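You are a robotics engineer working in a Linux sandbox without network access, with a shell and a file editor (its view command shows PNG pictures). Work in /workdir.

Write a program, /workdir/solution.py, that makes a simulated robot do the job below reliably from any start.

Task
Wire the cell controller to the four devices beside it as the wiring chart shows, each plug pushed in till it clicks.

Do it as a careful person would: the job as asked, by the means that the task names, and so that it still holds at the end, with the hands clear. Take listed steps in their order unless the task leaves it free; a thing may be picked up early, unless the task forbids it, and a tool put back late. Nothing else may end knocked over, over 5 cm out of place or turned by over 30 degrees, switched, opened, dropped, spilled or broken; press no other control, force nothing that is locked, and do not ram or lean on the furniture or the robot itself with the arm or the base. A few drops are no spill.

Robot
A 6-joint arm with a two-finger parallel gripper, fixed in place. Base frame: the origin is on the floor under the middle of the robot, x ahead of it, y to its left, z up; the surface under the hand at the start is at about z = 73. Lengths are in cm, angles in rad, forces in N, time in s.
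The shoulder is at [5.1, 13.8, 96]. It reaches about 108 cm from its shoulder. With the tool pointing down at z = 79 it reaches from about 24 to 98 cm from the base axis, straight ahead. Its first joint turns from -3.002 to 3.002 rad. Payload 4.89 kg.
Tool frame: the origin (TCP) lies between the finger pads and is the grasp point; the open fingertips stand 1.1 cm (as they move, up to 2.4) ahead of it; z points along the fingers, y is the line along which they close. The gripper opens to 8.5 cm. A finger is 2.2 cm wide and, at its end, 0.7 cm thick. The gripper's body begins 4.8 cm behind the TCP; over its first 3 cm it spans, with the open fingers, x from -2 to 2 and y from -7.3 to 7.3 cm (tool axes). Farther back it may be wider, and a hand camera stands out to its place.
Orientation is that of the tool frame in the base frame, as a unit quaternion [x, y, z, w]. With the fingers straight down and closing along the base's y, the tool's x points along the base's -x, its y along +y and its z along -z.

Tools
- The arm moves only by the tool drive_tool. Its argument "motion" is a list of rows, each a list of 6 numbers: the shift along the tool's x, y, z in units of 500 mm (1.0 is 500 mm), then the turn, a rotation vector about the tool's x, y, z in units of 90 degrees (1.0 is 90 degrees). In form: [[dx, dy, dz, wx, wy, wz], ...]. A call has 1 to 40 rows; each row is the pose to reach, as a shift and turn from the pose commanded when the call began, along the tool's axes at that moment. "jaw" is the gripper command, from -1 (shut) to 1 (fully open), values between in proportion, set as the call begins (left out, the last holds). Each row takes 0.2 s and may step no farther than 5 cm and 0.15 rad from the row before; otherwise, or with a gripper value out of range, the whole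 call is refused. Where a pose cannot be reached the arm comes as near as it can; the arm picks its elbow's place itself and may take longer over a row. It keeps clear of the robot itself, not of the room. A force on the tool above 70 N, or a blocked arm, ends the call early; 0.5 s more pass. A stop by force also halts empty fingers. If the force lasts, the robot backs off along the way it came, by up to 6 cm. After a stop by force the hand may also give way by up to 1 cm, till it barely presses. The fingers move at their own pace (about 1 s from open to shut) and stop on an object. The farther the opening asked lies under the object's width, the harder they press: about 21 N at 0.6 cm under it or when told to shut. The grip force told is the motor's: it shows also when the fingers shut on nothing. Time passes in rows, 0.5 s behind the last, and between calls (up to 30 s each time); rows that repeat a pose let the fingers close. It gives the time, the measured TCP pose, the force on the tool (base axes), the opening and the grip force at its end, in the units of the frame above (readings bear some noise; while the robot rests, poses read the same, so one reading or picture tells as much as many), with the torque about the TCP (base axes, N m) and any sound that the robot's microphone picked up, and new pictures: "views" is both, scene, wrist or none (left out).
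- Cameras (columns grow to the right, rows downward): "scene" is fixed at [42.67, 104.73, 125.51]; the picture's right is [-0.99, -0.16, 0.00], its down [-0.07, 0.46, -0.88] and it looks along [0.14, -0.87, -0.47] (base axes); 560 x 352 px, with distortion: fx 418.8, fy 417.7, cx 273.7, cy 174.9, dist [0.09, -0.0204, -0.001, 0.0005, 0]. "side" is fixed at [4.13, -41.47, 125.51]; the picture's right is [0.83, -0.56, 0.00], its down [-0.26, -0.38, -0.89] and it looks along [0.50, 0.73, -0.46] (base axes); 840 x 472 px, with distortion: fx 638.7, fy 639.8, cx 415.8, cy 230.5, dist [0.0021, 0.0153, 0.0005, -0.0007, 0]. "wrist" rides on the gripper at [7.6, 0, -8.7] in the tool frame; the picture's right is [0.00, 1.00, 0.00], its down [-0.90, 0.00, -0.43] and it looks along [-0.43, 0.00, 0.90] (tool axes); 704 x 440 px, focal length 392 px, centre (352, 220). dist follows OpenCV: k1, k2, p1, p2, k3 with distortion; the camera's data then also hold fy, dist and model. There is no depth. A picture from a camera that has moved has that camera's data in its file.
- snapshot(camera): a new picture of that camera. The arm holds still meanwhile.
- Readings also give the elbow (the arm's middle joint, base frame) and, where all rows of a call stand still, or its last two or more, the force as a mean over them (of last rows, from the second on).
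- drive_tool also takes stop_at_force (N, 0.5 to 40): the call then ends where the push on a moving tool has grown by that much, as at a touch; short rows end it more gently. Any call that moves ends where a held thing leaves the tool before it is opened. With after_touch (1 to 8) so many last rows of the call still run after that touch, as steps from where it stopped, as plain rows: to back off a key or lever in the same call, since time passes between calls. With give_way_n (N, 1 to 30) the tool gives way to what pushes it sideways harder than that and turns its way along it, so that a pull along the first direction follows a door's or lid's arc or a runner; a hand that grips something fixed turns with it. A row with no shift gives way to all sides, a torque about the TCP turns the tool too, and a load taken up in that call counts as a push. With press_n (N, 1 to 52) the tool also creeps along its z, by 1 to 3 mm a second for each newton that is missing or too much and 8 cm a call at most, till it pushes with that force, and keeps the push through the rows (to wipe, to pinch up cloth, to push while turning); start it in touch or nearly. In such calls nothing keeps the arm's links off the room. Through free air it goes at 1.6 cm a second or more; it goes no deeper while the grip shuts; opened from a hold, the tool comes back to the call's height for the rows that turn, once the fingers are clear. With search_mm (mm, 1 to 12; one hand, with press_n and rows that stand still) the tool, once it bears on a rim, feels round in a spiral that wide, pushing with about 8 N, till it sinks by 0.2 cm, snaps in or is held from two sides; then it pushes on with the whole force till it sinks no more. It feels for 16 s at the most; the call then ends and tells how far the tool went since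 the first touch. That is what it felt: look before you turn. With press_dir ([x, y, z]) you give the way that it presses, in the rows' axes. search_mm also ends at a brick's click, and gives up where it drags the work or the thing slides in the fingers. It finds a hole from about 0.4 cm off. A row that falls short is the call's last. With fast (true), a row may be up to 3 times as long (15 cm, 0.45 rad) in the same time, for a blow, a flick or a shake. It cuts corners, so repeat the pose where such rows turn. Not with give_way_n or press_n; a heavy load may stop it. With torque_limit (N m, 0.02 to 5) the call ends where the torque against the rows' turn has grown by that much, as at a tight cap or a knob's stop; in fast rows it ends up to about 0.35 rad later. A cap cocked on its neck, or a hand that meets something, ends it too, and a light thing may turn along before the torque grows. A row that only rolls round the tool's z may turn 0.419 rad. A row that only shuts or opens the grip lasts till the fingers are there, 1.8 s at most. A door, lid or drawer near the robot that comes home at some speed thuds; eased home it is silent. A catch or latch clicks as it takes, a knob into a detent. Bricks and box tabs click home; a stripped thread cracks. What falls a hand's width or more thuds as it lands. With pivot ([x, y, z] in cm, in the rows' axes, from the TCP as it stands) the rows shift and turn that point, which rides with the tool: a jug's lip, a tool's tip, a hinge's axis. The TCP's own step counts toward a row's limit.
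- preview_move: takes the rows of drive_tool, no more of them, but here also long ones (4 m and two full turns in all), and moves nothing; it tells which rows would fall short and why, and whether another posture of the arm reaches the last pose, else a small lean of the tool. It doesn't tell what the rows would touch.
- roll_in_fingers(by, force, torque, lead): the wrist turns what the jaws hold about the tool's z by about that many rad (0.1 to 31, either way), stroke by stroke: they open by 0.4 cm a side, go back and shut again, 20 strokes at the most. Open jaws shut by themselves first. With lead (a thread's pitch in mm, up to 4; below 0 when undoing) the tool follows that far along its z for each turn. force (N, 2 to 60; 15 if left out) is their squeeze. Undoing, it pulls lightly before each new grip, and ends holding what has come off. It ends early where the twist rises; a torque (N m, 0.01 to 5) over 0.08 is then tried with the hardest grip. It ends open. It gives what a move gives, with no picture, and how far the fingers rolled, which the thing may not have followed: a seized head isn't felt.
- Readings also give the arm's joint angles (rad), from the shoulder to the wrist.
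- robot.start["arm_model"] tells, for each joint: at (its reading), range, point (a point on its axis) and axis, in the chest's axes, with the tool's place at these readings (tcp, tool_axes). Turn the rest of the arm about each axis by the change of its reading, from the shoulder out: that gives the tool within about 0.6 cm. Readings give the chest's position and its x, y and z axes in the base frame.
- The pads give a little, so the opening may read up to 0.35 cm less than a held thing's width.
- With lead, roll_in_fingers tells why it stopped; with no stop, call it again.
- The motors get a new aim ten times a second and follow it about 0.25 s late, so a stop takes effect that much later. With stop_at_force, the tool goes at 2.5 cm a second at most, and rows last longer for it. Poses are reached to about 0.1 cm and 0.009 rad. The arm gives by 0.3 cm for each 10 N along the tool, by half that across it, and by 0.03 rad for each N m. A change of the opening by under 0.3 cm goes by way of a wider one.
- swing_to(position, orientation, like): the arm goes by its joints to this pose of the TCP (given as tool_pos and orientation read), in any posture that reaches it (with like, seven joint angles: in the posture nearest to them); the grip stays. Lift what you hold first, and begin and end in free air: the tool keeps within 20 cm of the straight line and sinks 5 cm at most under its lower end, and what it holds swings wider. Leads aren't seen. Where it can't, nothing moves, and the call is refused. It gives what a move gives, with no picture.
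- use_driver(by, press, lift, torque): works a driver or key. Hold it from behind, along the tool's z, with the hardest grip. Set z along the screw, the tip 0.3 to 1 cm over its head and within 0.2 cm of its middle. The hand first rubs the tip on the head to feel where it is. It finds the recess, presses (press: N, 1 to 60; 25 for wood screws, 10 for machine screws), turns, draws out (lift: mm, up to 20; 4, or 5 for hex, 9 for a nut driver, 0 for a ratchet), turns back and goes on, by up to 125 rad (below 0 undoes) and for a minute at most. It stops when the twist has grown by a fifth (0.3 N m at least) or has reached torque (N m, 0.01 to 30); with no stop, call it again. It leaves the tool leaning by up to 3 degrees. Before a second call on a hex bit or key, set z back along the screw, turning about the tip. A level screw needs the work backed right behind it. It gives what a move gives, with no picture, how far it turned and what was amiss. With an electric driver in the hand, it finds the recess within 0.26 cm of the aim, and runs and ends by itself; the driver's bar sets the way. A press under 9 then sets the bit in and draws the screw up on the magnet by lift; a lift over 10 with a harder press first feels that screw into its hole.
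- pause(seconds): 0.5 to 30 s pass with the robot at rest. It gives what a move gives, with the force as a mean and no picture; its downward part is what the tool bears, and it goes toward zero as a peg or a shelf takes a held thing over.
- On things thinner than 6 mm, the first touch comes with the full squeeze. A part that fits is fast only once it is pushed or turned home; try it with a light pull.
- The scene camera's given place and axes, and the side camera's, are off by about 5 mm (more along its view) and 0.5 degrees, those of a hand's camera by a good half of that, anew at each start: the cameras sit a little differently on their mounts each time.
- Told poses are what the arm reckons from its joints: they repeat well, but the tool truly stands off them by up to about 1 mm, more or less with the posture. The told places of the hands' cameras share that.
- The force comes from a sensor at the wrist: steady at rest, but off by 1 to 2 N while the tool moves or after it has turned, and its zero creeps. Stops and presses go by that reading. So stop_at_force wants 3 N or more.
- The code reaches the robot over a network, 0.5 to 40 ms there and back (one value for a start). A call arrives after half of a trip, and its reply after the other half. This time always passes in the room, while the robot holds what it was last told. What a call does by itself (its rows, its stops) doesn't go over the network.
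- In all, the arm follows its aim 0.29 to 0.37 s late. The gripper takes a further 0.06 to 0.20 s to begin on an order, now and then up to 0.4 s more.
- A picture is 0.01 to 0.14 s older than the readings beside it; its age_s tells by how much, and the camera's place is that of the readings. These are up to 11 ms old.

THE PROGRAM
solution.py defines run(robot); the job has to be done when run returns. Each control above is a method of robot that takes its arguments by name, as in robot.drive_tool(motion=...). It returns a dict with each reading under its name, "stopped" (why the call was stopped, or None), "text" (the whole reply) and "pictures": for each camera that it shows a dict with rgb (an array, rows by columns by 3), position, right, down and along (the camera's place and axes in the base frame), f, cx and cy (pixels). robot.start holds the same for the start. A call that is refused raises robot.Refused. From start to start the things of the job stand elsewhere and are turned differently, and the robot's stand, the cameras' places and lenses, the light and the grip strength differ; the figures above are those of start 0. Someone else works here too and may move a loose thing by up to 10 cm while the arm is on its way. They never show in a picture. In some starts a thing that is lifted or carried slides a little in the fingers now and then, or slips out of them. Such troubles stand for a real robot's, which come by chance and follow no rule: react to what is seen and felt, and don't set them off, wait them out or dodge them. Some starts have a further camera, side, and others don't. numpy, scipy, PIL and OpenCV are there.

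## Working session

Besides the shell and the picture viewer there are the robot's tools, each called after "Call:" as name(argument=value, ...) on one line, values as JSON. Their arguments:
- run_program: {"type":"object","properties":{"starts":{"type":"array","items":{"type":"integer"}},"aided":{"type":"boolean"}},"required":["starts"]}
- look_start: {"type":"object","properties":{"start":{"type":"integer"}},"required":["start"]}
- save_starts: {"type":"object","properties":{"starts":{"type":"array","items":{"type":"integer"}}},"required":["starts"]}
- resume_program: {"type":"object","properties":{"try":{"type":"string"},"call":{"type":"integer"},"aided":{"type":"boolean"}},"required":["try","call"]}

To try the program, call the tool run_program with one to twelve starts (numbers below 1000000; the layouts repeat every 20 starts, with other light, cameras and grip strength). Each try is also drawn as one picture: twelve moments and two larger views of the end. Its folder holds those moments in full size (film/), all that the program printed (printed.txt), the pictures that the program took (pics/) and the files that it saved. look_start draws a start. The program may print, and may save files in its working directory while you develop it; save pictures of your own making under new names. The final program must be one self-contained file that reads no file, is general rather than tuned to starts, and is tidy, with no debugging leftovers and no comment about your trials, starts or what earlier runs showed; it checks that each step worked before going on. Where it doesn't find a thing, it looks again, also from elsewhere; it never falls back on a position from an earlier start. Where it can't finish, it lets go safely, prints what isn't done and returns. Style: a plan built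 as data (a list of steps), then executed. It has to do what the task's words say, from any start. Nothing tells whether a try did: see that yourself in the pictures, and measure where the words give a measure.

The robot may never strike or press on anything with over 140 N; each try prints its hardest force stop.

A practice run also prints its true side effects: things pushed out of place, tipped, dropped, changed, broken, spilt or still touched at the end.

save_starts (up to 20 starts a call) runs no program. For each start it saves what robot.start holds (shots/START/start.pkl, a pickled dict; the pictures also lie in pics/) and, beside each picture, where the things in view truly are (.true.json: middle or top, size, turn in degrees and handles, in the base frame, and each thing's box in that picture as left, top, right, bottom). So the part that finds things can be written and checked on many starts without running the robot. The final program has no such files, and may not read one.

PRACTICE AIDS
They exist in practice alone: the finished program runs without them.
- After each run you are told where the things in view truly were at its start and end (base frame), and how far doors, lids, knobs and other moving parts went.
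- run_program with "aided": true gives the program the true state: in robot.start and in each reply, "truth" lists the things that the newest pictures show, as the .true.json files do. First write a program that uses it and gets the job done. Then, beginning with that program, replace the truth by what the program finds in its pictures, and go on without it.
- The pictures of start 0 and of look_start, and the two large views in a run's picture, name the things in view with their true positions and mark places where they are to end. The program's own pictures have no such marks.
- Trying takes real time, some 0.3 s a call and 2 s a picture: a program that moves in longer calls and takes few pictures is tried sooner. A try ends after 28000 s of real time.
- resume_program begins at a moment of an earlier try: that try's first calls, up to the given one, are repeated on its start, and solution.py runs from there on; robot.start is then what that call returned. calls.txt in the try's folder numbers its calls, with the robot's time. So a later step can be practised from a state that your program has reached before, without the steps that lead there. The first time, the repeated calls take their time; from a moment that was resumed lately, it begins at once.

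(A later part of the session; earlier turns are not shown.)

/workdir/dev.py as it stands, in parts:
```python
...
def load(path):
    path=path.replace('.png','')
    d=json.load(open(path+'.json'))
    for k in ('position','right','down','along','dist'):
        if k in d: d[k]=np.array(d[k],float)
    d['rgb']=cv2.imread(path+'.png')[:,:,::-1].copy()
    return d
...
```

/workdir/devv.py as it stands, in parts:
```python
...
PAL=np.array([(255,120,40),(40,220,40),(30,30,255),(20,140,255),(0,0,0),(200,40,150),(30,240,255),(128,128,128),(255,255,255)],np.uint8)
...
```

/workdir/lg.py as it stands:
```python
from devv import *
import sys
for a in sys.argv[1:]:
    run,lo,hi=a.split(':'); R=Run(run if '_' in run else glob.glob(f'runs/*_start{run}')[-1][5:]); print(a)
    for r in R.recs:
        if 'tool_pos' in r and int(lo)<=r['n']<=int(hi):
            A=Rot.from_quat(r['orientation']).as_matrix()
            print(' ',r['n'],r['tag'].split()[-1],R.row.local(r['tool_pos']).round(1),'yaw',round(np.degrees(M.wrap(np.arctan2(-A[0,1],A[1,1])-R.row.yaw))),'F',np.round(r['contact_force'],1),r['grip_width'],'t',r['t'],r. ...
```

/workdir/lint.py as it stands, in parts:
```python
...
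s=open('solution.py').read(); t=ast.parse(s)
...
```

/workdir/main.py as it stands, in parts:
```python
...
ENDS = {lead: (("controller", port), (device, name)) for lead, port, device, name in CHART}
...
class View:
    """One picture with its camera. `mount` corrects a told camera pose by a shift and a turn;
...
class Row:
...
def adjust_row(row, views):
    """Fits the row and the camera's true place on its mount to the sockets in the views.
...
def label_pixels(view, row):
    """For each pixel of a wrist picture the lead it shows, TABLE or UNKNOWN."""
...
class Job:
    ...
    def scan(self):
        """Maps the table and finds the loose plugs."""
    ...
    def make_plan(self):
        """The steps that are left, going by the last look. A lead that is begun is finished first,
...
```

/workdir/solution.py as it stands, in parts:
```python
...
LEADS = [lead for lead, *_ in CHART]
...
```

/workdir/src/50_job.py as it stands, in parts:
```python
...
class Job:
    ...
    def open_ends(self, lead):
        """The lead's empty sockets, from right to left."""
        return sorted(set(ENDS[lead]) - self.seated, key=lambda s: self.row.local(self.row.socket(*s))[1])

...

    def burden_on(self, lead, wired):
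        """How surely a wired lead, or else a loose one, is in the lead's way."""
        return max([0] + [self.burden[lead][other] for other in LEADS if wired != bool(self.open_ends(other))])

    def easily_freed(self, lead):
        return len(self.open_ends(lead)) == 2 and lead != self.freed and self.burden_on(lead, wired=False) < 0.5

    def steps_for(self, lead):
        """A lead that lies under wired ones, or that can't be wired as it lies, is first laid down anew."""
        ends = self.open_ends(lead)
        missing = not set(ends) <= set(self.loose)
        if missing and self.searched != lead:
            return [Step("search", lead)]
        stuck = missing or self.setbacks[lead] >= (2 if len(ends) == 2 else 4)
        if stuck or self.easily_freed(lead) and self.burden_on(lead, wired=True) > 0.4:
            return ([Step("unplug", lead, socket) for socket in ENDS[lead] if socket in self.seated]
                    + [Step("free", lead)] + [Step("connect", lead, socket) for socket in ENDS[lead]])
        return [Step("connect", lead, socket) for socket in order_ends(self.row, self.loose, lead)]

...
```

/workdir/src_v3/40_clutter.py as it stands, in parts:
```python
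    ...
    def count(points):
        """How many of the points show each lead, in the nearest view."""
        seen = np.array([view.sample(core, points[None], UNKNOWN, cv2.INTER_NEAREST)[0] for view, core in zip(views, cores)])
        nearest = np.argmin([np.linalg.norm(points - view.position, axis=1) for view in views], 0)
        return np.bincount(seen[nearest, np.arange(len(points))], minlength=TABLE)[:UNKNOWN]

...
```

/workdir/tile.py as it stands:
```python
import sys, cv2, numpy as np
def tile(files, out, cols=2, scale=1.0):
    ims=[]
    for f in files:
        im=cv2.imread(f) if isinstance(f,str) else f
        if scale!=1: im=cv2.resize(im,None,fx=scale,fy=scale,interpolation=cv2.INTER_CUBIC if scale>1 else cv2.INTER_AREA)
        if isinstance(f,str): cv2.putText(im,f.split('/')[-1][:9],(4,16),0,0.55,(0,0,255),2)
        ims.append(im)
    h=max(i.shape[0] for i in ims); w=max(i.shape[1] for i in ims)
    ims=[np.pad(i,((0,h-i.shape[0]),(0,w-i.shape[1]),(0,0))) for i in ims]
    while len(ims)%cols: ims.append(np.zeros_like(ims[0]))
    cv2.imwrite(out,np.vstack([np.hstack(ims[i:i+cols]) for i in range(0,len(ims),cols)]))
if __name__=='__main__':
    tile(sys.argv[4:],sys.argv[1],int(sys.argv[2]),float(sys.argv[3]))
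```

View /workdir/v/a.png

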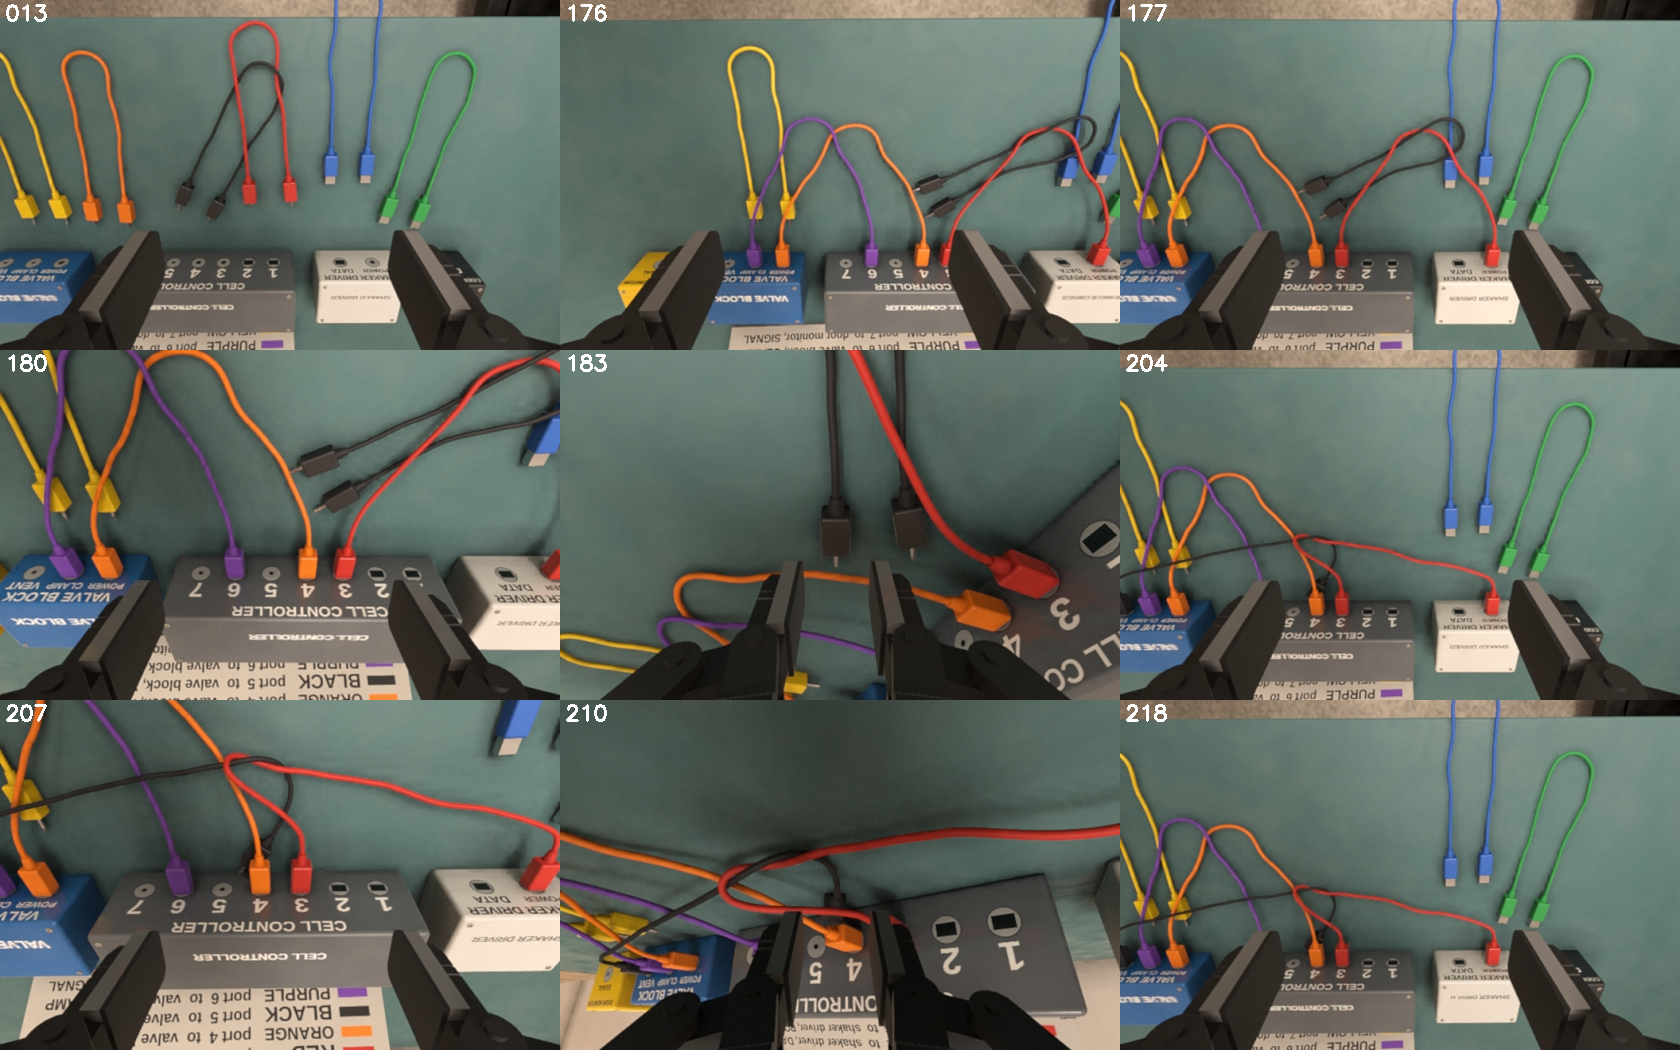

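```bash
cd /workdir && cat > t_168.py <<'E'
from devv import *
import pickle
d='runs/027_start168'
def view(n,row=None,mount=None):
    v=M.View(load(f'{d}/pics/{n:03d}_wrist.png'),mount)
    C=np.array([[0,1,0],[-.902,0,-.431],[-.431,0,.902]]).T; A=v.told_axes@C.T
    v.tool=(v.told_position-A@M.CAMERA_IN_TOOL,A,8.5)
    if row: v.labels=M.label_pixels(v,row)
    return v
row=M.Row(np.array([66.5,15.5,73.]),0.,dict(zip(M.HOUSINGS,(33.5,21.5,0,-22.5,-35.5))))
W=[view(int(f.split('/')[-1][:3])) for f in sorted(glob.glob(d+'/pics/00*_wrist.png'))[1:8]]
for _ in range(2): row,mount,s=M.adjust_row(row,W)
class Rb: start=pickle.load(open(glob.glob('shots/*/start.pkl')[0],'rb'))
job=M.Job(Rb); job.row=row
for ns,seated in (((10,12,13,15),[]),((69,71,72,73),['red']),((123,125,126,127),['red','orange']),((175,176,177,178),['red','orange','purple'])):
    job.seated={s for l in seated for s in M.ENDS[l]}
    job.sweep=lambda *a:[view(n,row,mount) for n in ns]
    job.scan(); print(ns,{a:{b:round(float(c),2) for b,c in bs.items() if c>0} for a,bs in job.burden.items() if any(bs.values())})
    print('  ',[(s.action,s.lead) for s in job.make_plan()][:6])
T=job.table; im=np.full(T.table.shape+(3,),200,np.uint8); im[T.table]=128
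for k,l in enumerate(M.LEADS): im[T.masks[l]]=PAL[k]
cv2.imwrite('v/a.png',cv2.resize(im[::-1,::-1][:330,100:600],None,fx=2.5,fy=2.5,interpolation=cv2.INTER_NEAREST))
E
python t_168.py
```

```text
(10, 12, 13, 15) {'red': {'black': 1.0}, 'black': {'red': 1.0}}
   [('connect', 'red'), ('connect', 'red'), ('connect', 'blue'), ('connect', 'blue'), ('connect', 'orange'), ('connect', 'orange')]
(69, 71, 72, 73) {'blue': {'red': 1.0, 'black': 1.0}, 'red': {'black': 1.0}, 'black': {'red': 1.0}}
   [('connect', 'orange'), ('connect', 'orange'), ('free', 'black'), ('connect', 'black'), ('connect', 'black'), ('connect', 'green')]
(123, 125, 126, 127) {'blue': {'red': 1.0, 'black': 1.0}, 'red': {'black': 1.0}, 'black': {'red': 1.0}, 'yellow': {'orange': 1.0}}
   [('connect', 'purple'), ('connect', 'purple'), ('free', 'yellow'), ('connect', 'yellow'), ('connect', 'yellow'), ('free', 'black')]
(175, 176, 177, 178) {'blue': {'red': 1.0, 'black': 1.0}, 'red': {'black': 1.0}, 'orange': {'purple': 1.0}, 'black': {'blue': 1.0, 'red': 1.0}, 'purple': {'orange': 0.5}, 'yellow': {'orange': 1.0, 'purple': 1.0}}
   [('connect', 'black'), ('connect', 'black'), ('free', 'yellow'), ('connect', 'yellow'), ('connect', 'yellow'), ('connect', 'green')]
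```

View /workdir/v/a.png

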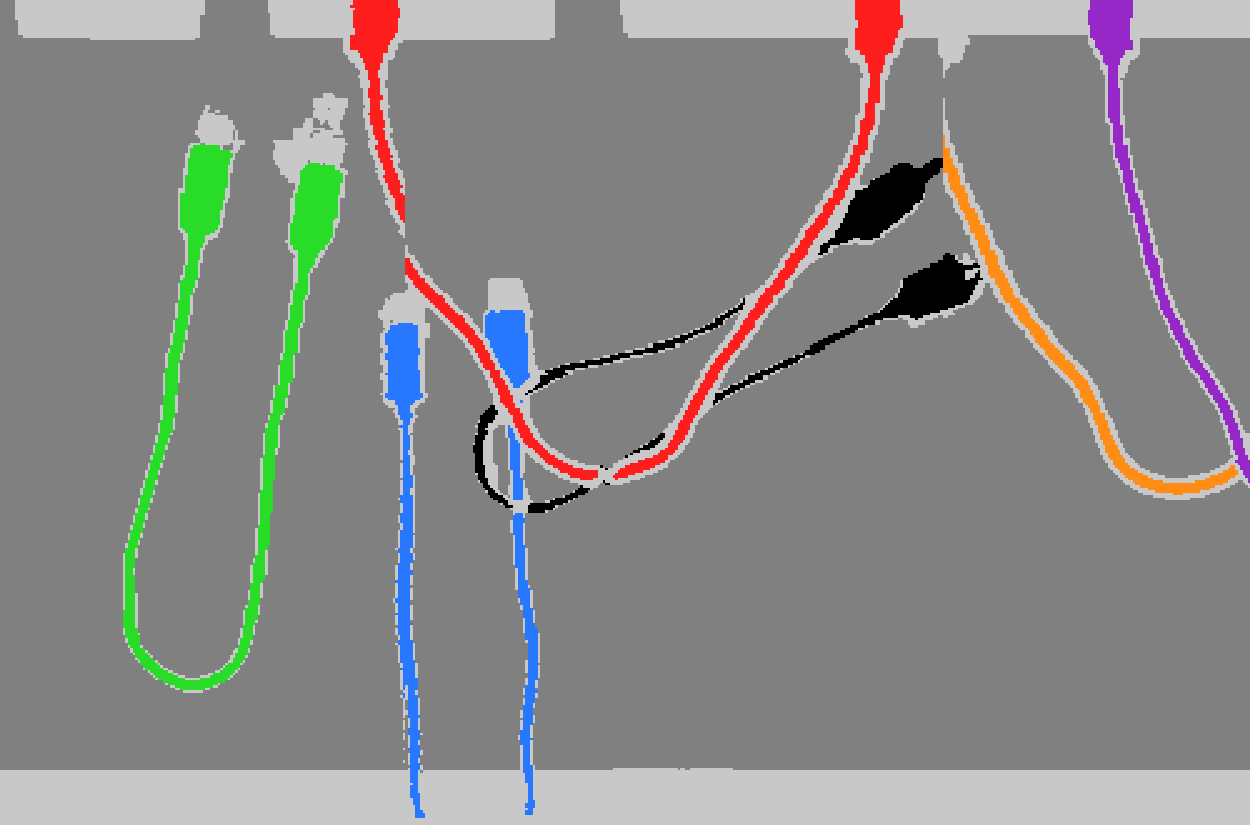

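```bash
cd /workdir && python - <<'E'
def sub(p,a,b):
    p='src/'+p; s=open(p).read(); assert s.count(a)==1,(p,a,s.count(a)); open(p,'w').write(s.replace(a,b))
sub('50_job.py',"""    def burden_on(self, lead, wired):
        \"\"\"How surely a wired lead, or else a loose one, is in the lead's way.\"\"\"
        return max([0] + [self.burden[lead][other] for other in LEADS if wired != bool(self.open_ends(other))])

    def easily_freed(self, lead):
        return len(self.open_ends(lead)) == 2 and lead != self.freed and self.burden_on(lead, wired=False) < 0.5
""","""    def buried(self, lead):
        \"\"\"Whether a wired lead is in the lead's way.\"\"\"
        return any(self.burden[lead][other] > 0.4 for other in LEADS if not self.open_ends(other))

    def easily_freed(self, lead):
        \"\"\"Whether the lead can be lifted without a loose one that is clasped with it or lies on top.\"\"\"
        laden = any((lead, other) in self.clasps or self.burden[lead][other] - self.burden[other][lead] >= 0.5
                    for other in LEADS if self.open_ends(other))
        return len(self.open_ends(lead)) == 2 and lead != self.freed and not laden
""")
sub('50_job.py',"self.easily_freed(lead) and self.burden_on(lead, wired=True) > 0.4","self.easily_freed(lead) and self.buried(lead)")
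E
grep -n burden_on src/*.py; ./build.sh; python lint.py; python t_168.py | tail -1; awk 'length>120' solution.py | wc -l; rm -rf src_v8; cp -r src src_v8; ./build.sh exp_log.py exp_dev.py && python -c "import solution"; rm -f log.jsonl
```

```text
blank-line issues []
   [('free', 'black'), ('connect', 'black'), ('connect', 'black'), ('free', 'yellow'), ('connect', 'yellow'), ('connect', 'yellow')]
0
```

Call:
run_program(starts=[215,235,255,208,228,209,202,204,214,219,216,206])

```text
start 215: the program ran to its end; ended at 1166 s after 441 calls; force stops 1, the hardest at 233 N; side effects: none; picture: runs/031_start215/film.png
truly, at the start (base frame, cm): blue lead middle [42.6, 46.1, 73.4]; blue plug middle [55.3, 47.4, 73.7], turned -87.0 degrees; blue plug middle [52.5, 43.4, 73.7], turned -85.0 degrees; green lead middle [42.4, 50.9, 73.4]; green plug middle [50.5, 59.3, 73.7], turned -55.0 degrees; green plug middle [53.1, 55.7, 73.7], turned -55.0 degrees; red lead middle [47.9, 38.0, 73.3]; red plug middle [59.3, 36.5, 73.7], turned -109.0 degrees; red plug middle [57.9, 32.3, 73.7], turned -109.0 degrees; orange lead middle [39.3, 20.8, 73.4]; orange plug middle [50.7, 18.8, 73.7], turned -111.0 degrees; orange plug middle [49.0, 14.5, 73.7], turned -111.0 degrees; black lead middle [46.0, 21.6, 73.9]; black plug middle [56.7, 25.9, 73.7], turned -78.0 degrees; black plug middle [57.6, 21.6, 73.7], turned -78.0 degrees; purple lead middle [34.6, -2.9, 73.3]
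truly, at the end (base frame, cm): blue lead middle [50.6, 47.3, 74.5]; blue plug middle [60.3, 59.0, 75.8], turned -90.0 degrees; blue plug middle [60.3, 35.7, 75.8], turned -90.0 degrees; green lead middle [49.2, 38.6, 74.5]; green plug middle [60.3, 44.8, 75.7], turned -90.0 degrees; green plug middle [60.3, 32.3, 75.8], turned -90.0 degrees; red lead middle [50.0, 39.1, 74.2]; red plug middle [60.1, 49.2, 75.8], turned -90.0 degrees; red plug middle [60.1, 28.9, 75.8], turned -90.0 degrees; orange lead middle [50.0, 17.0, 74.4]; orange plug middle [60.1, 25.5, 75.8], turned -90.0 degrees; orange plug middle [60.1, 6.8, 75.8], turned -90.0 degrees; black lead middle [52.8, 13.9, 75.0]; black plug middle [60.3, 22.1, 75.8], turned -90.0 degrees; black plug middle [60.3, -0.8, 75.8], turned -91.0 degrees; purple lead middle [49.5, 11.6, 74.7]
259 ! the fingers shut to 1.24 cm at the green lead
343 ! the orange lead is caught
END real 1546 calls 441 {'connect': 16, 'free': 4, 'check': 1}

start 235: the program ran to its end; ended at 1105 s after 404 calls; force stops 0; side effects: none; picture: runs/031_start235/film.png
truly, at the start (base frame, cm): blue lead middle [42.6, 46.1, 73.4]; blue plug middle [55.3, 47.4, 73.7], turned -87.0 degrees; blue plug middle [52.5, 43.4, 73.7], turned -85.0 degrees; green lead middle [42.4, 50.9, 73.4]; green plug middle [50.5, 59.3, 73.7], turned -55.0 degrees; green plug middle [53.1, 55.7, 73.7], turned -55.0 degrees; red lead middle [47.9, 38.0, 73.3]; red plug middle [59.3, 36.5, 73.7], turned -109.0 degrees; red plug middle [57.9, 32.3, 73.7], turned -109.0 degrees; orange lead middle [39.3, 20.8, 73.4]; orange plug middle [50.7, 18.8, 73.7], turned -111.0 degrees; orange plug middle [49.0, 14.5, 73.7], turned -111.0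 degrees; black lead middle [46.0, 21.6, 73.9]; black plug middle [56.7, 25.9, 73.7], turned -78.0 degrees; black plug middle [57.6, 21.6, 73.7], turned -78.0 degrees; purple lead middle [34.6, -2.9, 73.3]
truly, at the end (base frame, cm): blue lead middle [50.6, 47.3, 74.6]; blue plug middle [60.3, 59.0, 75.8], turned -90.0 degrees; blue plug middle [60.3, 35.7, 75.8], turned -90.0 degrees; green lead middle [49.2, 38.7, 74.4]; green plug middle [60.3, 44.8, 75.8], turned -90.0 degrees; green plug middle [60.3, 32.3, 75.8], turned -90.0 degrees; red lead middle [50.0, 39.2, 74.3]; red plug middle [60.1, 49.2, 75.8], turned -90.0 degrees; red plug middle [60.1, 28.9, 75.8], turned -90.0 degrees; orange lead middle [49.9, 16.6, 74.5]; orange plug middle [60.1, 25.5, 75.8], turned -90.0 degrees; orange plug middle [60.1, 6.8, 75.8], turned -90.0 degrees; black lead middle [50.5, 10.5, 74.7]; black plug middle [60.3, 22.1, 75.8], turned -90.0 degrees; black plug middle [60.3, -0.8, 75.8], turned -90.0 degrees; purple lead middle [49.5, 11.5, 74.5]
END real 1469 calls 404 {'connect': 14, 'free': 4, 'check': 1}

start 255: the program ran to its end; ended at 1348 s after 504 calls; force stops 0; side effects: none; picture: runs/031_start255/film.png
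truly, at the start (base frame, cm): blue lead middle [42.6, 46.1, 73.4]; blue plug middle [55.3, 47.4, 73.7], turned -87.0 degrees; blue plug middle [52.5, 43.4, 73.7], turned -85.0 degrees; green lead middle [42.4, 50.9, 73.4]; green plug middle [50.5, 59.3, 73.7], turned -55.0 degrees; green plug middle [53.1, 55.7, 73.7], turned -55.0 degrees; red lead middle [47.9, 38.0, 73.3]; red plug middle [59.3, 36.5, 73.7], turned -109.0 degrees; red plug middle [57.9, 32.3, 73.7], turned -109.0 degrees; orange lead middle [39.3, 20.8, 73.4]; orange plug middle [50.7, 18.8, 73.7], turned -111.0 degrees; orange plug middle [49.0, 14.5, 73.7], turned -111.0 degrees; black lead middle [46.0, 21.6, 73.9]; black plug middle [56.7, 25.9, 73.7], turned -78.0 degrees; black plug middle [57.6, 21.6, 73.7], turned -78.0 degrees; purple lead middle [34.6, -2.9, 73.3]
truly, at the end (base frame, cm): blue lead middle [50.6, 47.2, 74.5]; blue plug middle [60.3, 59.0, 75.8], turned -89.0 degrees; blue plug middle [60.3, 35.7, 75.8], turned -90.0 degrees; green lead middle [49.2, 39.2, 74.8]; green plug middle [60.3, 44.8, 75.8], turned -90.0 degrees; green plug middle [60.3, 32.3, 75.8], turned -90.0 degrees; red lead middle [50.0, 39.0, 74.3]; red plug middle [60.1, 49.2, 75.8], turned -90.0 degrees; red plug middle [60.1, 28.9, 75.8], turned -91.0 degrees; orange lead middle [49.9, 16.8, 74.5]; orange plug middle [60.1, 25.5, 75.8], turned -90.0 degrees; orange plug middle [60.1, 6.8, 75.8], turned -90.0 degrees; black lead middle [50.6, 9.9, 74.7]; black plug middle [60.3, 22.1, 75.8], turned -89.0 degrees; black plug middle [60.3, -0.8, 75.8], turned -90.0 degrees; purple lead middle [49.5, 11.5, 74.5]
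259 ! the fingers shut to 0.29 cm at the green lead
273 ! the fingers shut to 1.88 cm at the green lead
289 ! the green plug lies on its side
END real 1702 calls 504 {'connect': 18, 'free': 5, 'unplug': 1, 'check': 1}

start 208: the program ran to its end; ended at 1068 s after 403 calls; force stops 0; side effects: none; picture: runs/031_start208/film.png
truly, at the start (base frame, cm): blue lead middle [41.5, 34.7, 73.3]; blue plug middle [52.9, 37.3, 73.7], turned -88.0 degrees; blue plug middle [53.1, 32.9, 73.7], turned -88.0 degrees; green lead middle [48.1, 45.0, 73.3]; green plug middle [59.7, 45.2, 73.7], turned -100.0 degrees; green plug middle [59.0, 40.9, 73.7], turned -100.0 degrees; red lead middle [45.4, 24.4, 73.6]; red plug middle [56.5, 27.9, 73.7], turned -83.0 degrees; red plug middle [56.7, 22.7, 73.7], turned -87.0 degrees; orange lead middle [48.2, 4.8, 73.3]; orange plug middle [59.6, 6.2, 73.7], turned -94.0 degrees; orange plug middle [59.3, 1.8, 73.7], turned -94.0 degrees; black lead middle [48.3, 21.7, 73.4]; black plug middle [59.3, 18.0, 73.7], turned -120.0 degrees; black plug middle [57.2, 14.1, 73.7], turned -117.0 degrees; purple lead middle [42.6, -11.6, 73.3]
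truly, at the end (base frame, cm): blue lead middle [55.5, 37.2, 74.6]; blue plug middle [65.3, 49.0, 75.8], turned -90.0 degrees; blue plug middle [65.3, 25.7, 75.8], turned -90.0 degrees; green lead middle [54.2, 28.5, 74.5]; green plug middle [65.3, 34.8, 75.8], turned -90.0 degrees; green plug middle [65.3, 22.3, 75.8], turned -90.0 degrees; red lead middle [55.0, 29.1, 74.5]; red plug middle [65.1, 39.2, 75.8], turned -90.0 degrees; red plug middle [65.1, 18.9, 75.8], turned -90.0 degrees; orange lead middle [54.8, 5.9, 74.4]; orange plug middle [65.1, 15.5, 75.8], turned -90.0 degrees; orange plug middle [65.1, -3.2, 75.8], turned -90.0 degrees; black lead middle [55.6, 0.6, 74.4]; black plug middle [65.3, 12.1, 75.8], turned -90.0 degrees; black plug middle [65.3, -10.8, 75.8], turned -90.0 degrees; purple lead middle [54.4, 0.9, 74.7]
END real 1416 calls 403 {'connect': 14, 'free': 4, 'check': 1}

start 228: the program ran to its end; ended at 1114 s after 406 calls; force stops 0; side effects: none; picture: runs/031_start228/film.png
truly, at the start (base frame, cm): blue lead middle [41.5, 34.7, 73.3]; blue plug middle [52.9, 37.3, 73.7], turned -88.0 degrees; blue plug middle [53.1, 32.9, 73.7], turned -88.0 degrees; green lead middle [48.1, 45.0, 73.3]; green plug middle [59.7, 45.2, 73.7], turned -100.0 degrees; green plug middle [59.0, 40.9, 73.7], turned -100.0 degrees; red lead middle [45.4, 24.4, 73.6]; red plug middle [56.5, 27.9, 73.7], turned -83.0 degrees; red plug middle [56.7, 22.7, 73.7], turned -87.0 degrees; orange lead middle [48.2, 4.8, 73.3]; orange plug middle [59.6, 6.2, 73.7], turned -94.0 degrees; orange plug middle [59.3, 1.8, 73.7], turned -94.0 degrees; black lead middle [48.3, 21.7, 73.4]; black plug middle [59.3, 18.0, 73.7],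 turned -120.0 degrees; black plug middle [57.2, 14.1, 73.7], turned -117.0 degrees; purple lead middle [42.6, -11.6, 73.3]
truly, at the end (base frame, cm): blue lead middle [55.5, 37.8, 74.7]; blue plug middle [65.3, 49.0, 75.8], turned -90.0 degrees; blue plug middle [65.3, 25.7, 75.8], turned -90.0 degrees; green lead middle [54.2, 28.8, 74.3]; green plug middle [65.2, 34.8, 75.7], turned -90.0 degrees; green plug middle [65.3, 22.3, 75.8], turned -90.0 degrees; red lead middle [55.1, 29.0, 74.3]; red plug middle [65.1, 39.2, 75.8], turned -90.0 degrees; red plug middle [65.1, 18.9, 75.8], turned -90.0 degrees; orange lead middle [54.8, 6.2, 74.3]; orange plug middle [65.1, 15.5, 75.8], turned -90.0 degrees; orange plug middle [65.1, -3.2, 75.8], turned -90.0 degrees; black lead middle [55.5, 0.8, 74.7]; black plug middle [65.3, 12.1, 75.8], turned -89.0 degrees; black plug middle [65.3, -10.8, 75.8], turned -90.0 degrees; purple lead middle [54.5, 1.1, 74.3]
231 ! the fingers met something at the black lead
354 ! the fingers met something at the blue lead
END real 1475 calls 406 {'connect': 16, 'free': 3, 'check': 1}

start 209: the program ran to its end; ended at 1002 s after 377 calls; force stops 0; side effects: none; picture: runs/031_start209/film.png
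truly, at the start (base frame, cm): blue lead middle [36.8, 39.3, 73.3]; blue plug middle [45.8, 46.7, 73.7], turned -62.0 degrees; blue plug middle [47.9, 42.8, 73.7], turned -62.0 degrees; green lead middle [40.6, 53.3, 73.3]; green plug middle [50.6, 59.2, 73.7], turned -70.0 degrees; green plug middle [52.1, 55.1, 73.7], turned -70.0 degrees; red lead middle [43.8, 35.2, 73.4]; red plug middle [55.0, 38.0, 73.7], turned -82.0 degrees; red plug middle [55.1, 34.2, 73.7], turned -84.0 degrees; orange lead middle [37.8, 22.0, 73.3]; orange plug middle [49.1, 19.8, 73.7], turned -112.0 degrees; orange plug middle [47.4, 15.7, 73.7], turned -112.0 degrees; black lead middle [45.9, 27.3, 73.3]; black plug middle [57.4, 25.6, 73.7], turned -106.0 degrees; black plug middle [56.1, 21.4, 73.7], turned -110.0 degrees; purple lead middle [40.9, -1.4, 73.4]
truly, at the end (base frame, cm): blue lead middle [50.5, 47.3, 74.6]; blue plug middle [60.3, 59.0, 75.8], turned -90.0 degrees; blue plug middle [60.3, 35.7, 75.8], turned -90.0 degrees; green lead middle [49.2, 38.5, 74.4]; green plug middle [60.3, 44.8, 75.8], turned -90.0 degrees; green plug middle [60.3, 32.3, 75.8], turned -90.0 degrees; red lead middle [50.0, 39.0, 74.3]; red plug middle [60.1, 49.2, 75.8], turned -90.0 degrees; red plug middle [60.1, 28.9, 75.8], turned -90.0 degrees; orange lead middle [49.8, 16.0, 74.4]; orange plug middle [60.1, 25.5, 75.8], turned -91.0 degrees; orange plug middle [60.1, 6.8, 75.8], turned -90.0 degrees; black lead middle [50.5, 10.6, 74.7]; black plug middle [60.3, 22.1, 75.8], turned -90.0 degrees; black plug middle [60.3, -0.8, 75.8], turned -90.0 degrees; purple lead middle [49.4, 10.6, 74.4]
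END real 1262 calls 377 {'connect': 14, 'free': 3, 'check': 1}

start 202: the program ran to its end; ended at 999 s after 381 calls; force stops 0; side effects: none; picture: runs/031_start202/film.png
truly, at the start (base frame, cm): blue lead middle [49.8, 38.2, 73.3]; blue plug middle [61.5, 38.4, 73.7], turned -100.0 degrees; blue plug middle [60.7, 34.0, 73.7], turned -100.0 degrees; green lead middle [48.7, 51.0, 73.3]; green plug middle [60.0, 48.1, 73.7], turned -115.0 degrees; green plug middle [58.1, 44.1, 73.7], turned -115.0 degrees; red lead middle [55.1, 28.6, 73.3]; red plug middle [66.5, 30.4, 73.7], turned -92.0 degrees; red plug middle [66.3, 26.0, 73.7], turned -92.0 degrees; orange lead middle [52.3, 12.5, 73.4]; orange plug middle [62.3, 8.3, 73.7], turned -127.0 degrees; orange plug middle [61.3, 4.6, 73.7], turned -122.0 degrees; black lead middle [56.5, 17.3, 73.4]; black plug middle [68.3, 17.4, 73.7], turned -97.0 degrees; black plug middle [67.2, 13.2, 73.7], turned -100.0 degrees; purple lead middle [49.5, -11.1, 73.3]
truly, at the end (base frame, cm): blue lead middle [60.5, 37.5, 74.7]; blue plug middle [70.3, 49.0, 75.8], turned -90.0 degrees; blue plug middle [70.3, 25.7, 75.8], turned -90.0 degrees; green lead middle [59.2, 28.4, 74.4]; green plug middle [70.3, 34.8, 75.8], turned -90.0 degrees; green plug middle [70.3, 22.3, 75.8], turned -90.0 degrees; red lead middle [60.1, 29.1, 74.3]; red plug middle [70.1, 39.2, 75.8], turned -90.0 degrees; red plug middle [70.1, 18.9, 75.8], turned -90.0 degrees; orange lead middle [59.8, 5.8, 74.3]; orange plug middle [70.1, 15.5, 75.8], turned -89.0 degrees; orange plug middle [70.1, -3.2, 75.8], turned -90.0 degrees; black lead middle [60.5, 0.6, 74.7]; black plug middle [70.3, 12.1,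 75.8], turned -90.0 degrees; black plug middle [70.3, -10.8, 75.8], turned -91.0 degrees; purple lead middle [59.5, 1.1, 74.3]
END real 1287 calls 381 {'connect': 14, 'free': 3, 'check': 1}

start 204: the program ran to its end; ended at 1090 s after 409 calls; force stops 0; side effects: none; picture: runs/031_start204/film.png
truly, at the start (base frame, cm): blue lead middle [50.1, 52.2, 73.4]; blue plug middle [61.6, 53.4, 73.7], turned -96.0 degrees; blue plug middle [61.2, 49.0, 73.7], turned -96.0 degrees; green lead middle [42.7, 46.9, 73.2]; green plug middle [53.9, 50.2, 73.7], turned -84.0 degrees; green plug middle [54.3, 45.8, 73.7], turned -84.0 degrees; red lead middle [51.2, 42.7, 73.3]; red plug middle [62.8, 45.0, 73.7], turned -99.0 degrees; red plug middle [62.1, 40.7, 73.7], turned -99.0 degrees; orange lead middle [54.3, 19.0, 73.3]; orange plug middle [64.4, 23.9, 73.7], turned -74.0 degrees; orange plug middle [66.0, 19.7, 73.7], turned -76.0 degrees; black lead middle [53.7, 26.6, 73.3]; black plug middle [63.3, 33.2, 73.7], turned -67.0 degrees; black plug middle [65.1, 29.1, 73.7], turned -67.0 degrees; purple lead middle [50.5, -4.3, 73.3]
truly, at the end (base frame, cm): blue lead middle [60.4, 52.2, 74.4]; blue plug middle [70.3, 64.0, 75.8], turned -90.0 degrees; blue plug middle [70.3, 40.7, 75.8], turned -90.0 degrees; green lead middle [59.3, 43.1, 74.2]; green plug middle [70.3, 49.8, 75.8], turned -90.0 degrees; green plug middle [70.3, 37.3, 75.8], turned -90.0 degrees; red lead middle [60.1, 43.7, 74.6]; red plug middle [70.1, 54.2, 75.8], turned -90.0 degrees; red plug middle [70.1, 33.9, 75.8], turned -90.0 degrees; orange lead middle [59.8, 21.3, 74.3]; orange plug middle [70.1, 30.5, 75.8], turned -90.0 degrees; orange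 plug middle [70.1, 11.8, 75.8], turned -90.0 degrees; black lead middle [60.6, 15.6, 74.4]; black plug middle [70.3, 27.1, 75.8], turned -90.0 degrees; black plug middle [70.3, 4.2, 75.8], turned -90.0 degrees; purple lead middle [59.5, 15.7, 74.5]
END real 1407 calls 409 {'connect': 14, 'free': 4, 'check': 1}

start 214: the program ran to its end; ended at 1404 s after 513 calls; force stops 0; side effects: none; picture: runs/031_start214/film.png
truly, at the start (base frame, cm): blue lead middle [49.1, 42.6, 73.3]; blue plug middle [60.0, 46.9, 73.7], turned -79.0 degrees; blue plug middle [60.8, 42.5, 73.7], turned -79.0 degrees; green lead middle [47.4, 59.1, 73.3]; green plug middle [58.9, 57.6, 73.7], turned -108.0 degrees; green plug middle [57.6, 53.5, 73.7], turned -108.0 degrees; red lead middle [56.7, 34.6, 73.3]; red plug middle [67.7, 37.8, 73.7], turned -85.0 degrees; red plug middle [68.1, 33.4, 73.7], turned -85.0 degrees; orange lead middle [54.1, 20.7, 73.4]; orange plug middle [65.1, 17.2, 73.7], turned -119.0 degrees; orange plug middle [62.9, 13.3, 73.7], turned -118.0 degrees; black lead middle [52.2, 22.9, 73.5]; black plug middle [62.4, 28.6, 73.7], turned -73.0 degrees; black plug middle [63.9, 24.4, 73.7], turned -71.0 degrees; purple lead middle [44.7, -2.6, 73.3]
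truly, at the end (base frame, cm): blue lead middle [60.5, 47.2, 74.5]; blue plug middle [70.3, 59.0, 75.8], turned -90.0 degrees; blue plug middle [70.3, 35.7, 75.7], turned -90.0 degrees; green lead middle [59.2, 38.5, 74.4]; green plug middle [70.3, 44.8, 75.7], turned -90.0 degrees; green plug middle [70.3, 32.3, 75.8], turned -90.0 degrees; red lead middle [60.1, 39.0, 74.3]; red plug middle [70.1, 49.2, 75.8], turned -90.0 degrees; red plug middle [70.1, 28.9, 75.8], turned -90.0 degrees; orange lead middle [59.8, 16.1, 74.5]; orange plug middle [70.1, 25.5, 75.8], turned -89.0 degrees; orange plug middle [70.1, 6.8, 75.8], turned -91.0 degrees; black lead middle [67.7, 13.2, 74.9]; black plug middle [70.3, -0.8, 75.8], turned -90.0 degrees; black plug middle [70.3, 22.1, 75.8], turned -90.0 degrees; purple lead middle [59.5, 10.9, 74.5]
END real 1774 calls 513 {'connect': 19, 'free': 4, 'unplug': 1, 'check': 1}

start 219: the program ran to its end; ended at 1022 s after 385 calls; force stops 0; side effects: none; picture: runs/031_start219/film.png
truly, at the start (base frame, cm): blue lead middle [77.8, 0.2, 73.3]; blue plug middle [88.0, -5.3, 73.7], turned -128.0 degrees; blue plug middle [85.4, -8.9, 73.7], turned -133.0 degrees; green lead middle [83.8, 7.2, 73.3]; green plug middle [93.6, 1.0, 73.7], turned -134.0 degrees; green plug middle [90.5, -2.2, 73.7], turned -134.0 degrees; red lead middle [70.4, -2.1, 73.4]; red plug middle [76.6, -12.0, 73.7], turned -156.0 degrees; red plug middle [72.6, -13.2, 73.7], turned -164.0 degrees; orange lead middle [52.5, -22.1, 73.3]; orange plug middle [63.1, -26.7, 73.7], turned -124.0 degrees; orange plug middle [60.6, -30.3, 73.7], turned -124.0 degrees; black lead middle [64.4, -15.6, 73.3]; black plug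 middle [75.1, -20.5, 73.7], turned -125.0 degrees; black plug middle [72.5, -24.1, 73.7], turned -125.0 degrees; purple lead middle [46.2, -33.3, 73.3]
truly, at the end (base frame, cm): blue lead middle [82.9, -2.6, 74.8]; blue plug middle [98.5, -0.9, 75.8], turned -135.0 degrees; blue plug middle [82.1, -17.3, 75.8], turned -135.0 degrees; green lead middle [76.3, -7.4, 75.1]; green plug middle [88.5, -10.9, 75.8], turned -135.0 degrees; green plug middle [79.6, -19.7, 75.9], turned -135.0 degrees; red lead middle [77.0, -7.9, 75.1]; red plug middle [91.4, -7.7, 75.8], turned -133.0 degrees; red plug middle [77.0, -21.9, 75.9], turned -136.0 degrees; orange lead middle [60.8, -23.8, 74.3]; orange plug middle [74.7, -24.5, 75.8], turned -135.0 degrees; orange plug middle [61.5, -37.7, 75.8], turned -135.0 degrees; black lead middle [57.2, -28.3, 74.8]; black plug middle [72.5, -27.0, 75.8], turned -135.0 degrees; black plug middle [56.3, -43.2, 75.8], turned -135.0 degrees; purple lead middle [56.0, -28.7, 74.4]
END real 1300 calls 385 {'connect': 14, 'free': 3, 'check': 1}

start 216: the program ran to its end; ended at 1064 s after 393 calls; force stops 0; side effects: none; picture: runs/031_start216/film.png
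truly, at the start (base frame, cm): blue lead middle [49.6, 47.5, 73.3]; blue plug middle [60.7, 51.0, 73.7], turned -83.0 degrees; blue plug middle [61.3, 46.6, 73.7], turned -83.0 degrees; green lead middle [48.4, 58.1, 73.3]; green plug middle [58.1, 64.5, 73.7], turned -67.0 degrees; green plug middle [59.8, 60.5, 73.7], turned -67.0 degrees; red lead middle [43.4, 34.9, 73.6]; red plug middle [52.3, 42.0, 73.7], turned -70.0 degrees; red plug middle [55.0, 37.5, 73.7], turned -65.0 degrees; orange lead middle [49.5, 22.9, 73.3]; orange plug middle [60.9, 22.6, 73.7], turned -101.0 degrees; orange plug middle [60.0, 18.3, 73.7], turned -103.0 degrees; black lead middle [47.9, 33.7, 73.4]; black plug middle [59.5, 32.3, 73.7], turned -109.0 degrees; black plug middle [58.2, 28.1, 73.7], turned -105.0 degrees; purple lead middle [50.5, -6.7, 73.3]
truly, at the end (base frame, cm): blue lead middle [55.5, 52.3, 74.7]; blue plug middle [65.3, 64.0, 75.8], turned -90.0 degrees; blue plug middle [65.3, 40.7, 75.8], turned -90.0 degrees; green lead middle [54.2, 43.5, 74.4]; green plug middle [65.3, 49.8, 75.8], turned -90.0 degrees; green plug middle [65.3, 37.3, 75.8], turned -90.0 degrees; red lead middle [55.1, 44.0, 74.3]; red plug middle [65.1, 54.2, 75.8], turned -90.0 degrees; red plug middle [65.1, 33.9, 75.8], turned -90.0 degrees; orange lead middle [54.8, 21.2, 74.4]; orange plug middle [65.1, 30.5, 75.8], turned -90.0 degrees; orange plug middle [65.1, 11.8, 75.8], turned -90.0 degrees; black lead middle [55.5, 16.0, 74.7]; black plug middle [65.3, 27.1, 75.8], turned -90.0 degrees; black plug middle [65.3, 4.2, 75.8], turned -90.0 degrees; purple lead middle [54.5, 15.9, 74.3]
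154 ! the fingers shut to 0.07 cm at the yellow lead
END real 1320 calls 393 {'connect': 14, 'free': 4, 'check': 1}

start 206: the program ran to its end; ended at 1047 s after 395 calls; force stops 0; side effects: none; picture: runs/031_start206/film.png
truly, at the start (base frame, cm): blue lead middle [40.1, 50.9, 73.3]; blue plug middle [51.6, 50.6, 73.7], turned -101.0 degrees; blue plug middle [51.1, 46.4, 73.7], turned -103.0 degrees; green lead middle [48.3, 56.9, 73.3]; green plug middle [58.0, 63.3, 73.7], turned -67.0 degrees; green plug middle [59.7, 59.3, 73.7], turned -68.0 degrees; red lead middle [47.9, 40.0, 73.3]; red plug middle [59.4, 40.9, 73.7], turned -97.0 degrees; red plug middle [58.9, 36.5, 73.7], turned -97.0 degrees; orange lead middle [52.2, 18.6, 73.3]; orange plug middle [61.3, 22.7, 73.7], turned -54.0 degrees; orange plug middle [63.9, 19.2, 73.7], turned -54.0 degrees; black lead middle [48.3, 28.9, 73.3]; black plug middle [59.6, 31.8, 73.7], turned -87.0 degrees; black plug middle [59.8, 27.4, 73.7], turned -87.0 degrees; purple lead middle [46.7, -3.5, 73.3]
truly, at the end (base frame, cm): blue lead middle [55.6, 52.3, 74.4]; blue plug middle [65.3, 64.0, 75.8], turned -89.0 degrees; blue plug middle [65.3, 40.7, 75.8], turned -90.0 degrees; green lead middle [54.3, 43.4, 74.5]; green plug middle [65.3, 49.8, 75.8], turned -90.0 degrees; green plug middle [65.3, 37.3, 75.8], turned -90.0 degrees; red lead middle [55.0, 43.9, 74.3]; red plug middle [65.1, 54.2, 75.8], turned -89.0 degrees; red plug middle [65.1, 33.9, 75.8], turned -90.0 degrees; orange lead middle [55.1, 22.4, 74.3]; orange plug middle [65.1, 30.4, 75.8], turned -88.0 degrees; orange plug middle [65.1, 11.8, 75.8], turned -90.0 degrees; black lead middle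 [55.5, 15.7, 74.8]; black plug middle [65.3, 27.1, 75.8], turned -90.0 degrees; black plug middle [65.3, 4.2, 75.8], turned -90.0 degrees; purple lead middle [54.5, 16.0, 74.4]
END real 1313 calls 395 {'connect': 14, 'free': 4, 'check': 1}
```

```bash
cd /workdir; grep "passed its" runs/031_start215/log.jsonl | python -c "
import sys,json
for l in sys.stdin:
    r=json.loads(l); print(r['n'],r['tag'],r['stopped'][:90],r['kw'])"; sed -n 10,30p runs/031_start215/steps.txt; python lg.py 215:254:262
```

```text
259 green take stopped in row 1: the force on the tool passed its limit at 233 N (the readings are from a {'motion': 2, 'views': 'none', 'jaw': -1.0}
168 red POWER -14.9,12.4,0.7 21 m0.99 wire t14 L[0. 0. 0.] c0.0 
190 red 3 -11.8,4.1,0.7 -44 m0.99 wire t14 L[0. 0. 0.] c0.0 
209 free green
   at [-19.1  22.2   0. ] yaw -21 c2.0 L[0. 0. 0.] -> [-28.  22.] from [-8. 15. 26.]
218   clear True hang 22 at [-19.  22.  45.]
230 green 2 -13.3,11.8,0.7 -17 m0.99 wire t14 L[0. 0. 0.] c0.2 pinned
253 green DATA -9.2,20.6,0.8 17 m0.99 wire t26 L[-2.1 -0.  -0.2] c3.6 pinned
259 ! the fingers shut to 1.24 cm at the green lead
268 green DATA -7.9,20.1,0.9 15 m0.99 wire t14 L[0. 0. 0.] c2.2 pinned
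288 free orange
   at [-27.2  -7.1   0. ] yaw 6 c2.3 L[0. 0. 0.] -> [-32.  10.] from [-14.  -5.  26.]
297   clear True hang 23 at [-27.  -7.  41.]
310 orange POWER -11.9,2.5,0.7 -28 m0.99 wire t14 L[0. 0. 0.] c0.0 pinned
333 orange 4 -8.0,-3.9,0.7 34 m0.99 wire t14 L[0. 0. 0.] c0.4 pinned
343 ! the orange lead is caught
353 orange 4 -9.1,-4.6,0.7 39 m0.99 wire t14 L[-1.2 -1.2  1.3] c3.0 pinned
377 free purple
   at [-27.3 -24.5   0.1] yaw 6 c5.8 L[0. 0. 0.] -> [-32.  -6.] from [-14. -27.  32.]
386   clear True hang 28 at [-27. -24.  47.]
399 purple 6 -18.9,-9.4,0.7 -28 m0.99 wire t26 L[0. 0. 0.] c2.6 
422 purple CLAMP -17.8,-22.6,0.7 -75 m0.99 wire t26 L[0. 0. 0.] c2.7 
215:254:262
  254 take [-14.9  18.9   7.4] yaw 17 F [ 0.5 -0.4 -0.4] 2.67 t 675.5   10
  255 take [-14.3  19.1   6.3] yaw 17 F [ 0.6 -0.5 -0.5] 2.67 t 676.7   1
  256 take [-12.8  19.5   3.1] yaw 17 F [ 0.2 -0.2  0.3] 2.67 t 678.9   5
  257 take [-10.8  20.1   3.1] yaw 17 F [-0.7 -0.3  0. ] 2.67 t 680.6   4
  258 take [-10.8  20.1   3.1] yaw 17 F [-0.7  0.1 -0.4] 1.8 t 682.3   3
  259 take [-12.5  19.3   7.9] yaw 12 F [ 2.8  0.  -2.3] 1.24 t 683.2  in row 1: the force on the tool passed its 2
  260 let_go [-12.8  19.3   8.2] yaw 12 F [-0.2  0.3  0.1] 2.17 t 684.3   2
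  261 let_go [-13.9  19.1  10. ] yaw 12 F [ 0.4  0.2 -0.4] 2.17 t 685.9   2
  262 scan [-21.7  32.9  28. ] yaw 0 F [-0.2  0.   0.2] 8.53 t 688.4   9
```

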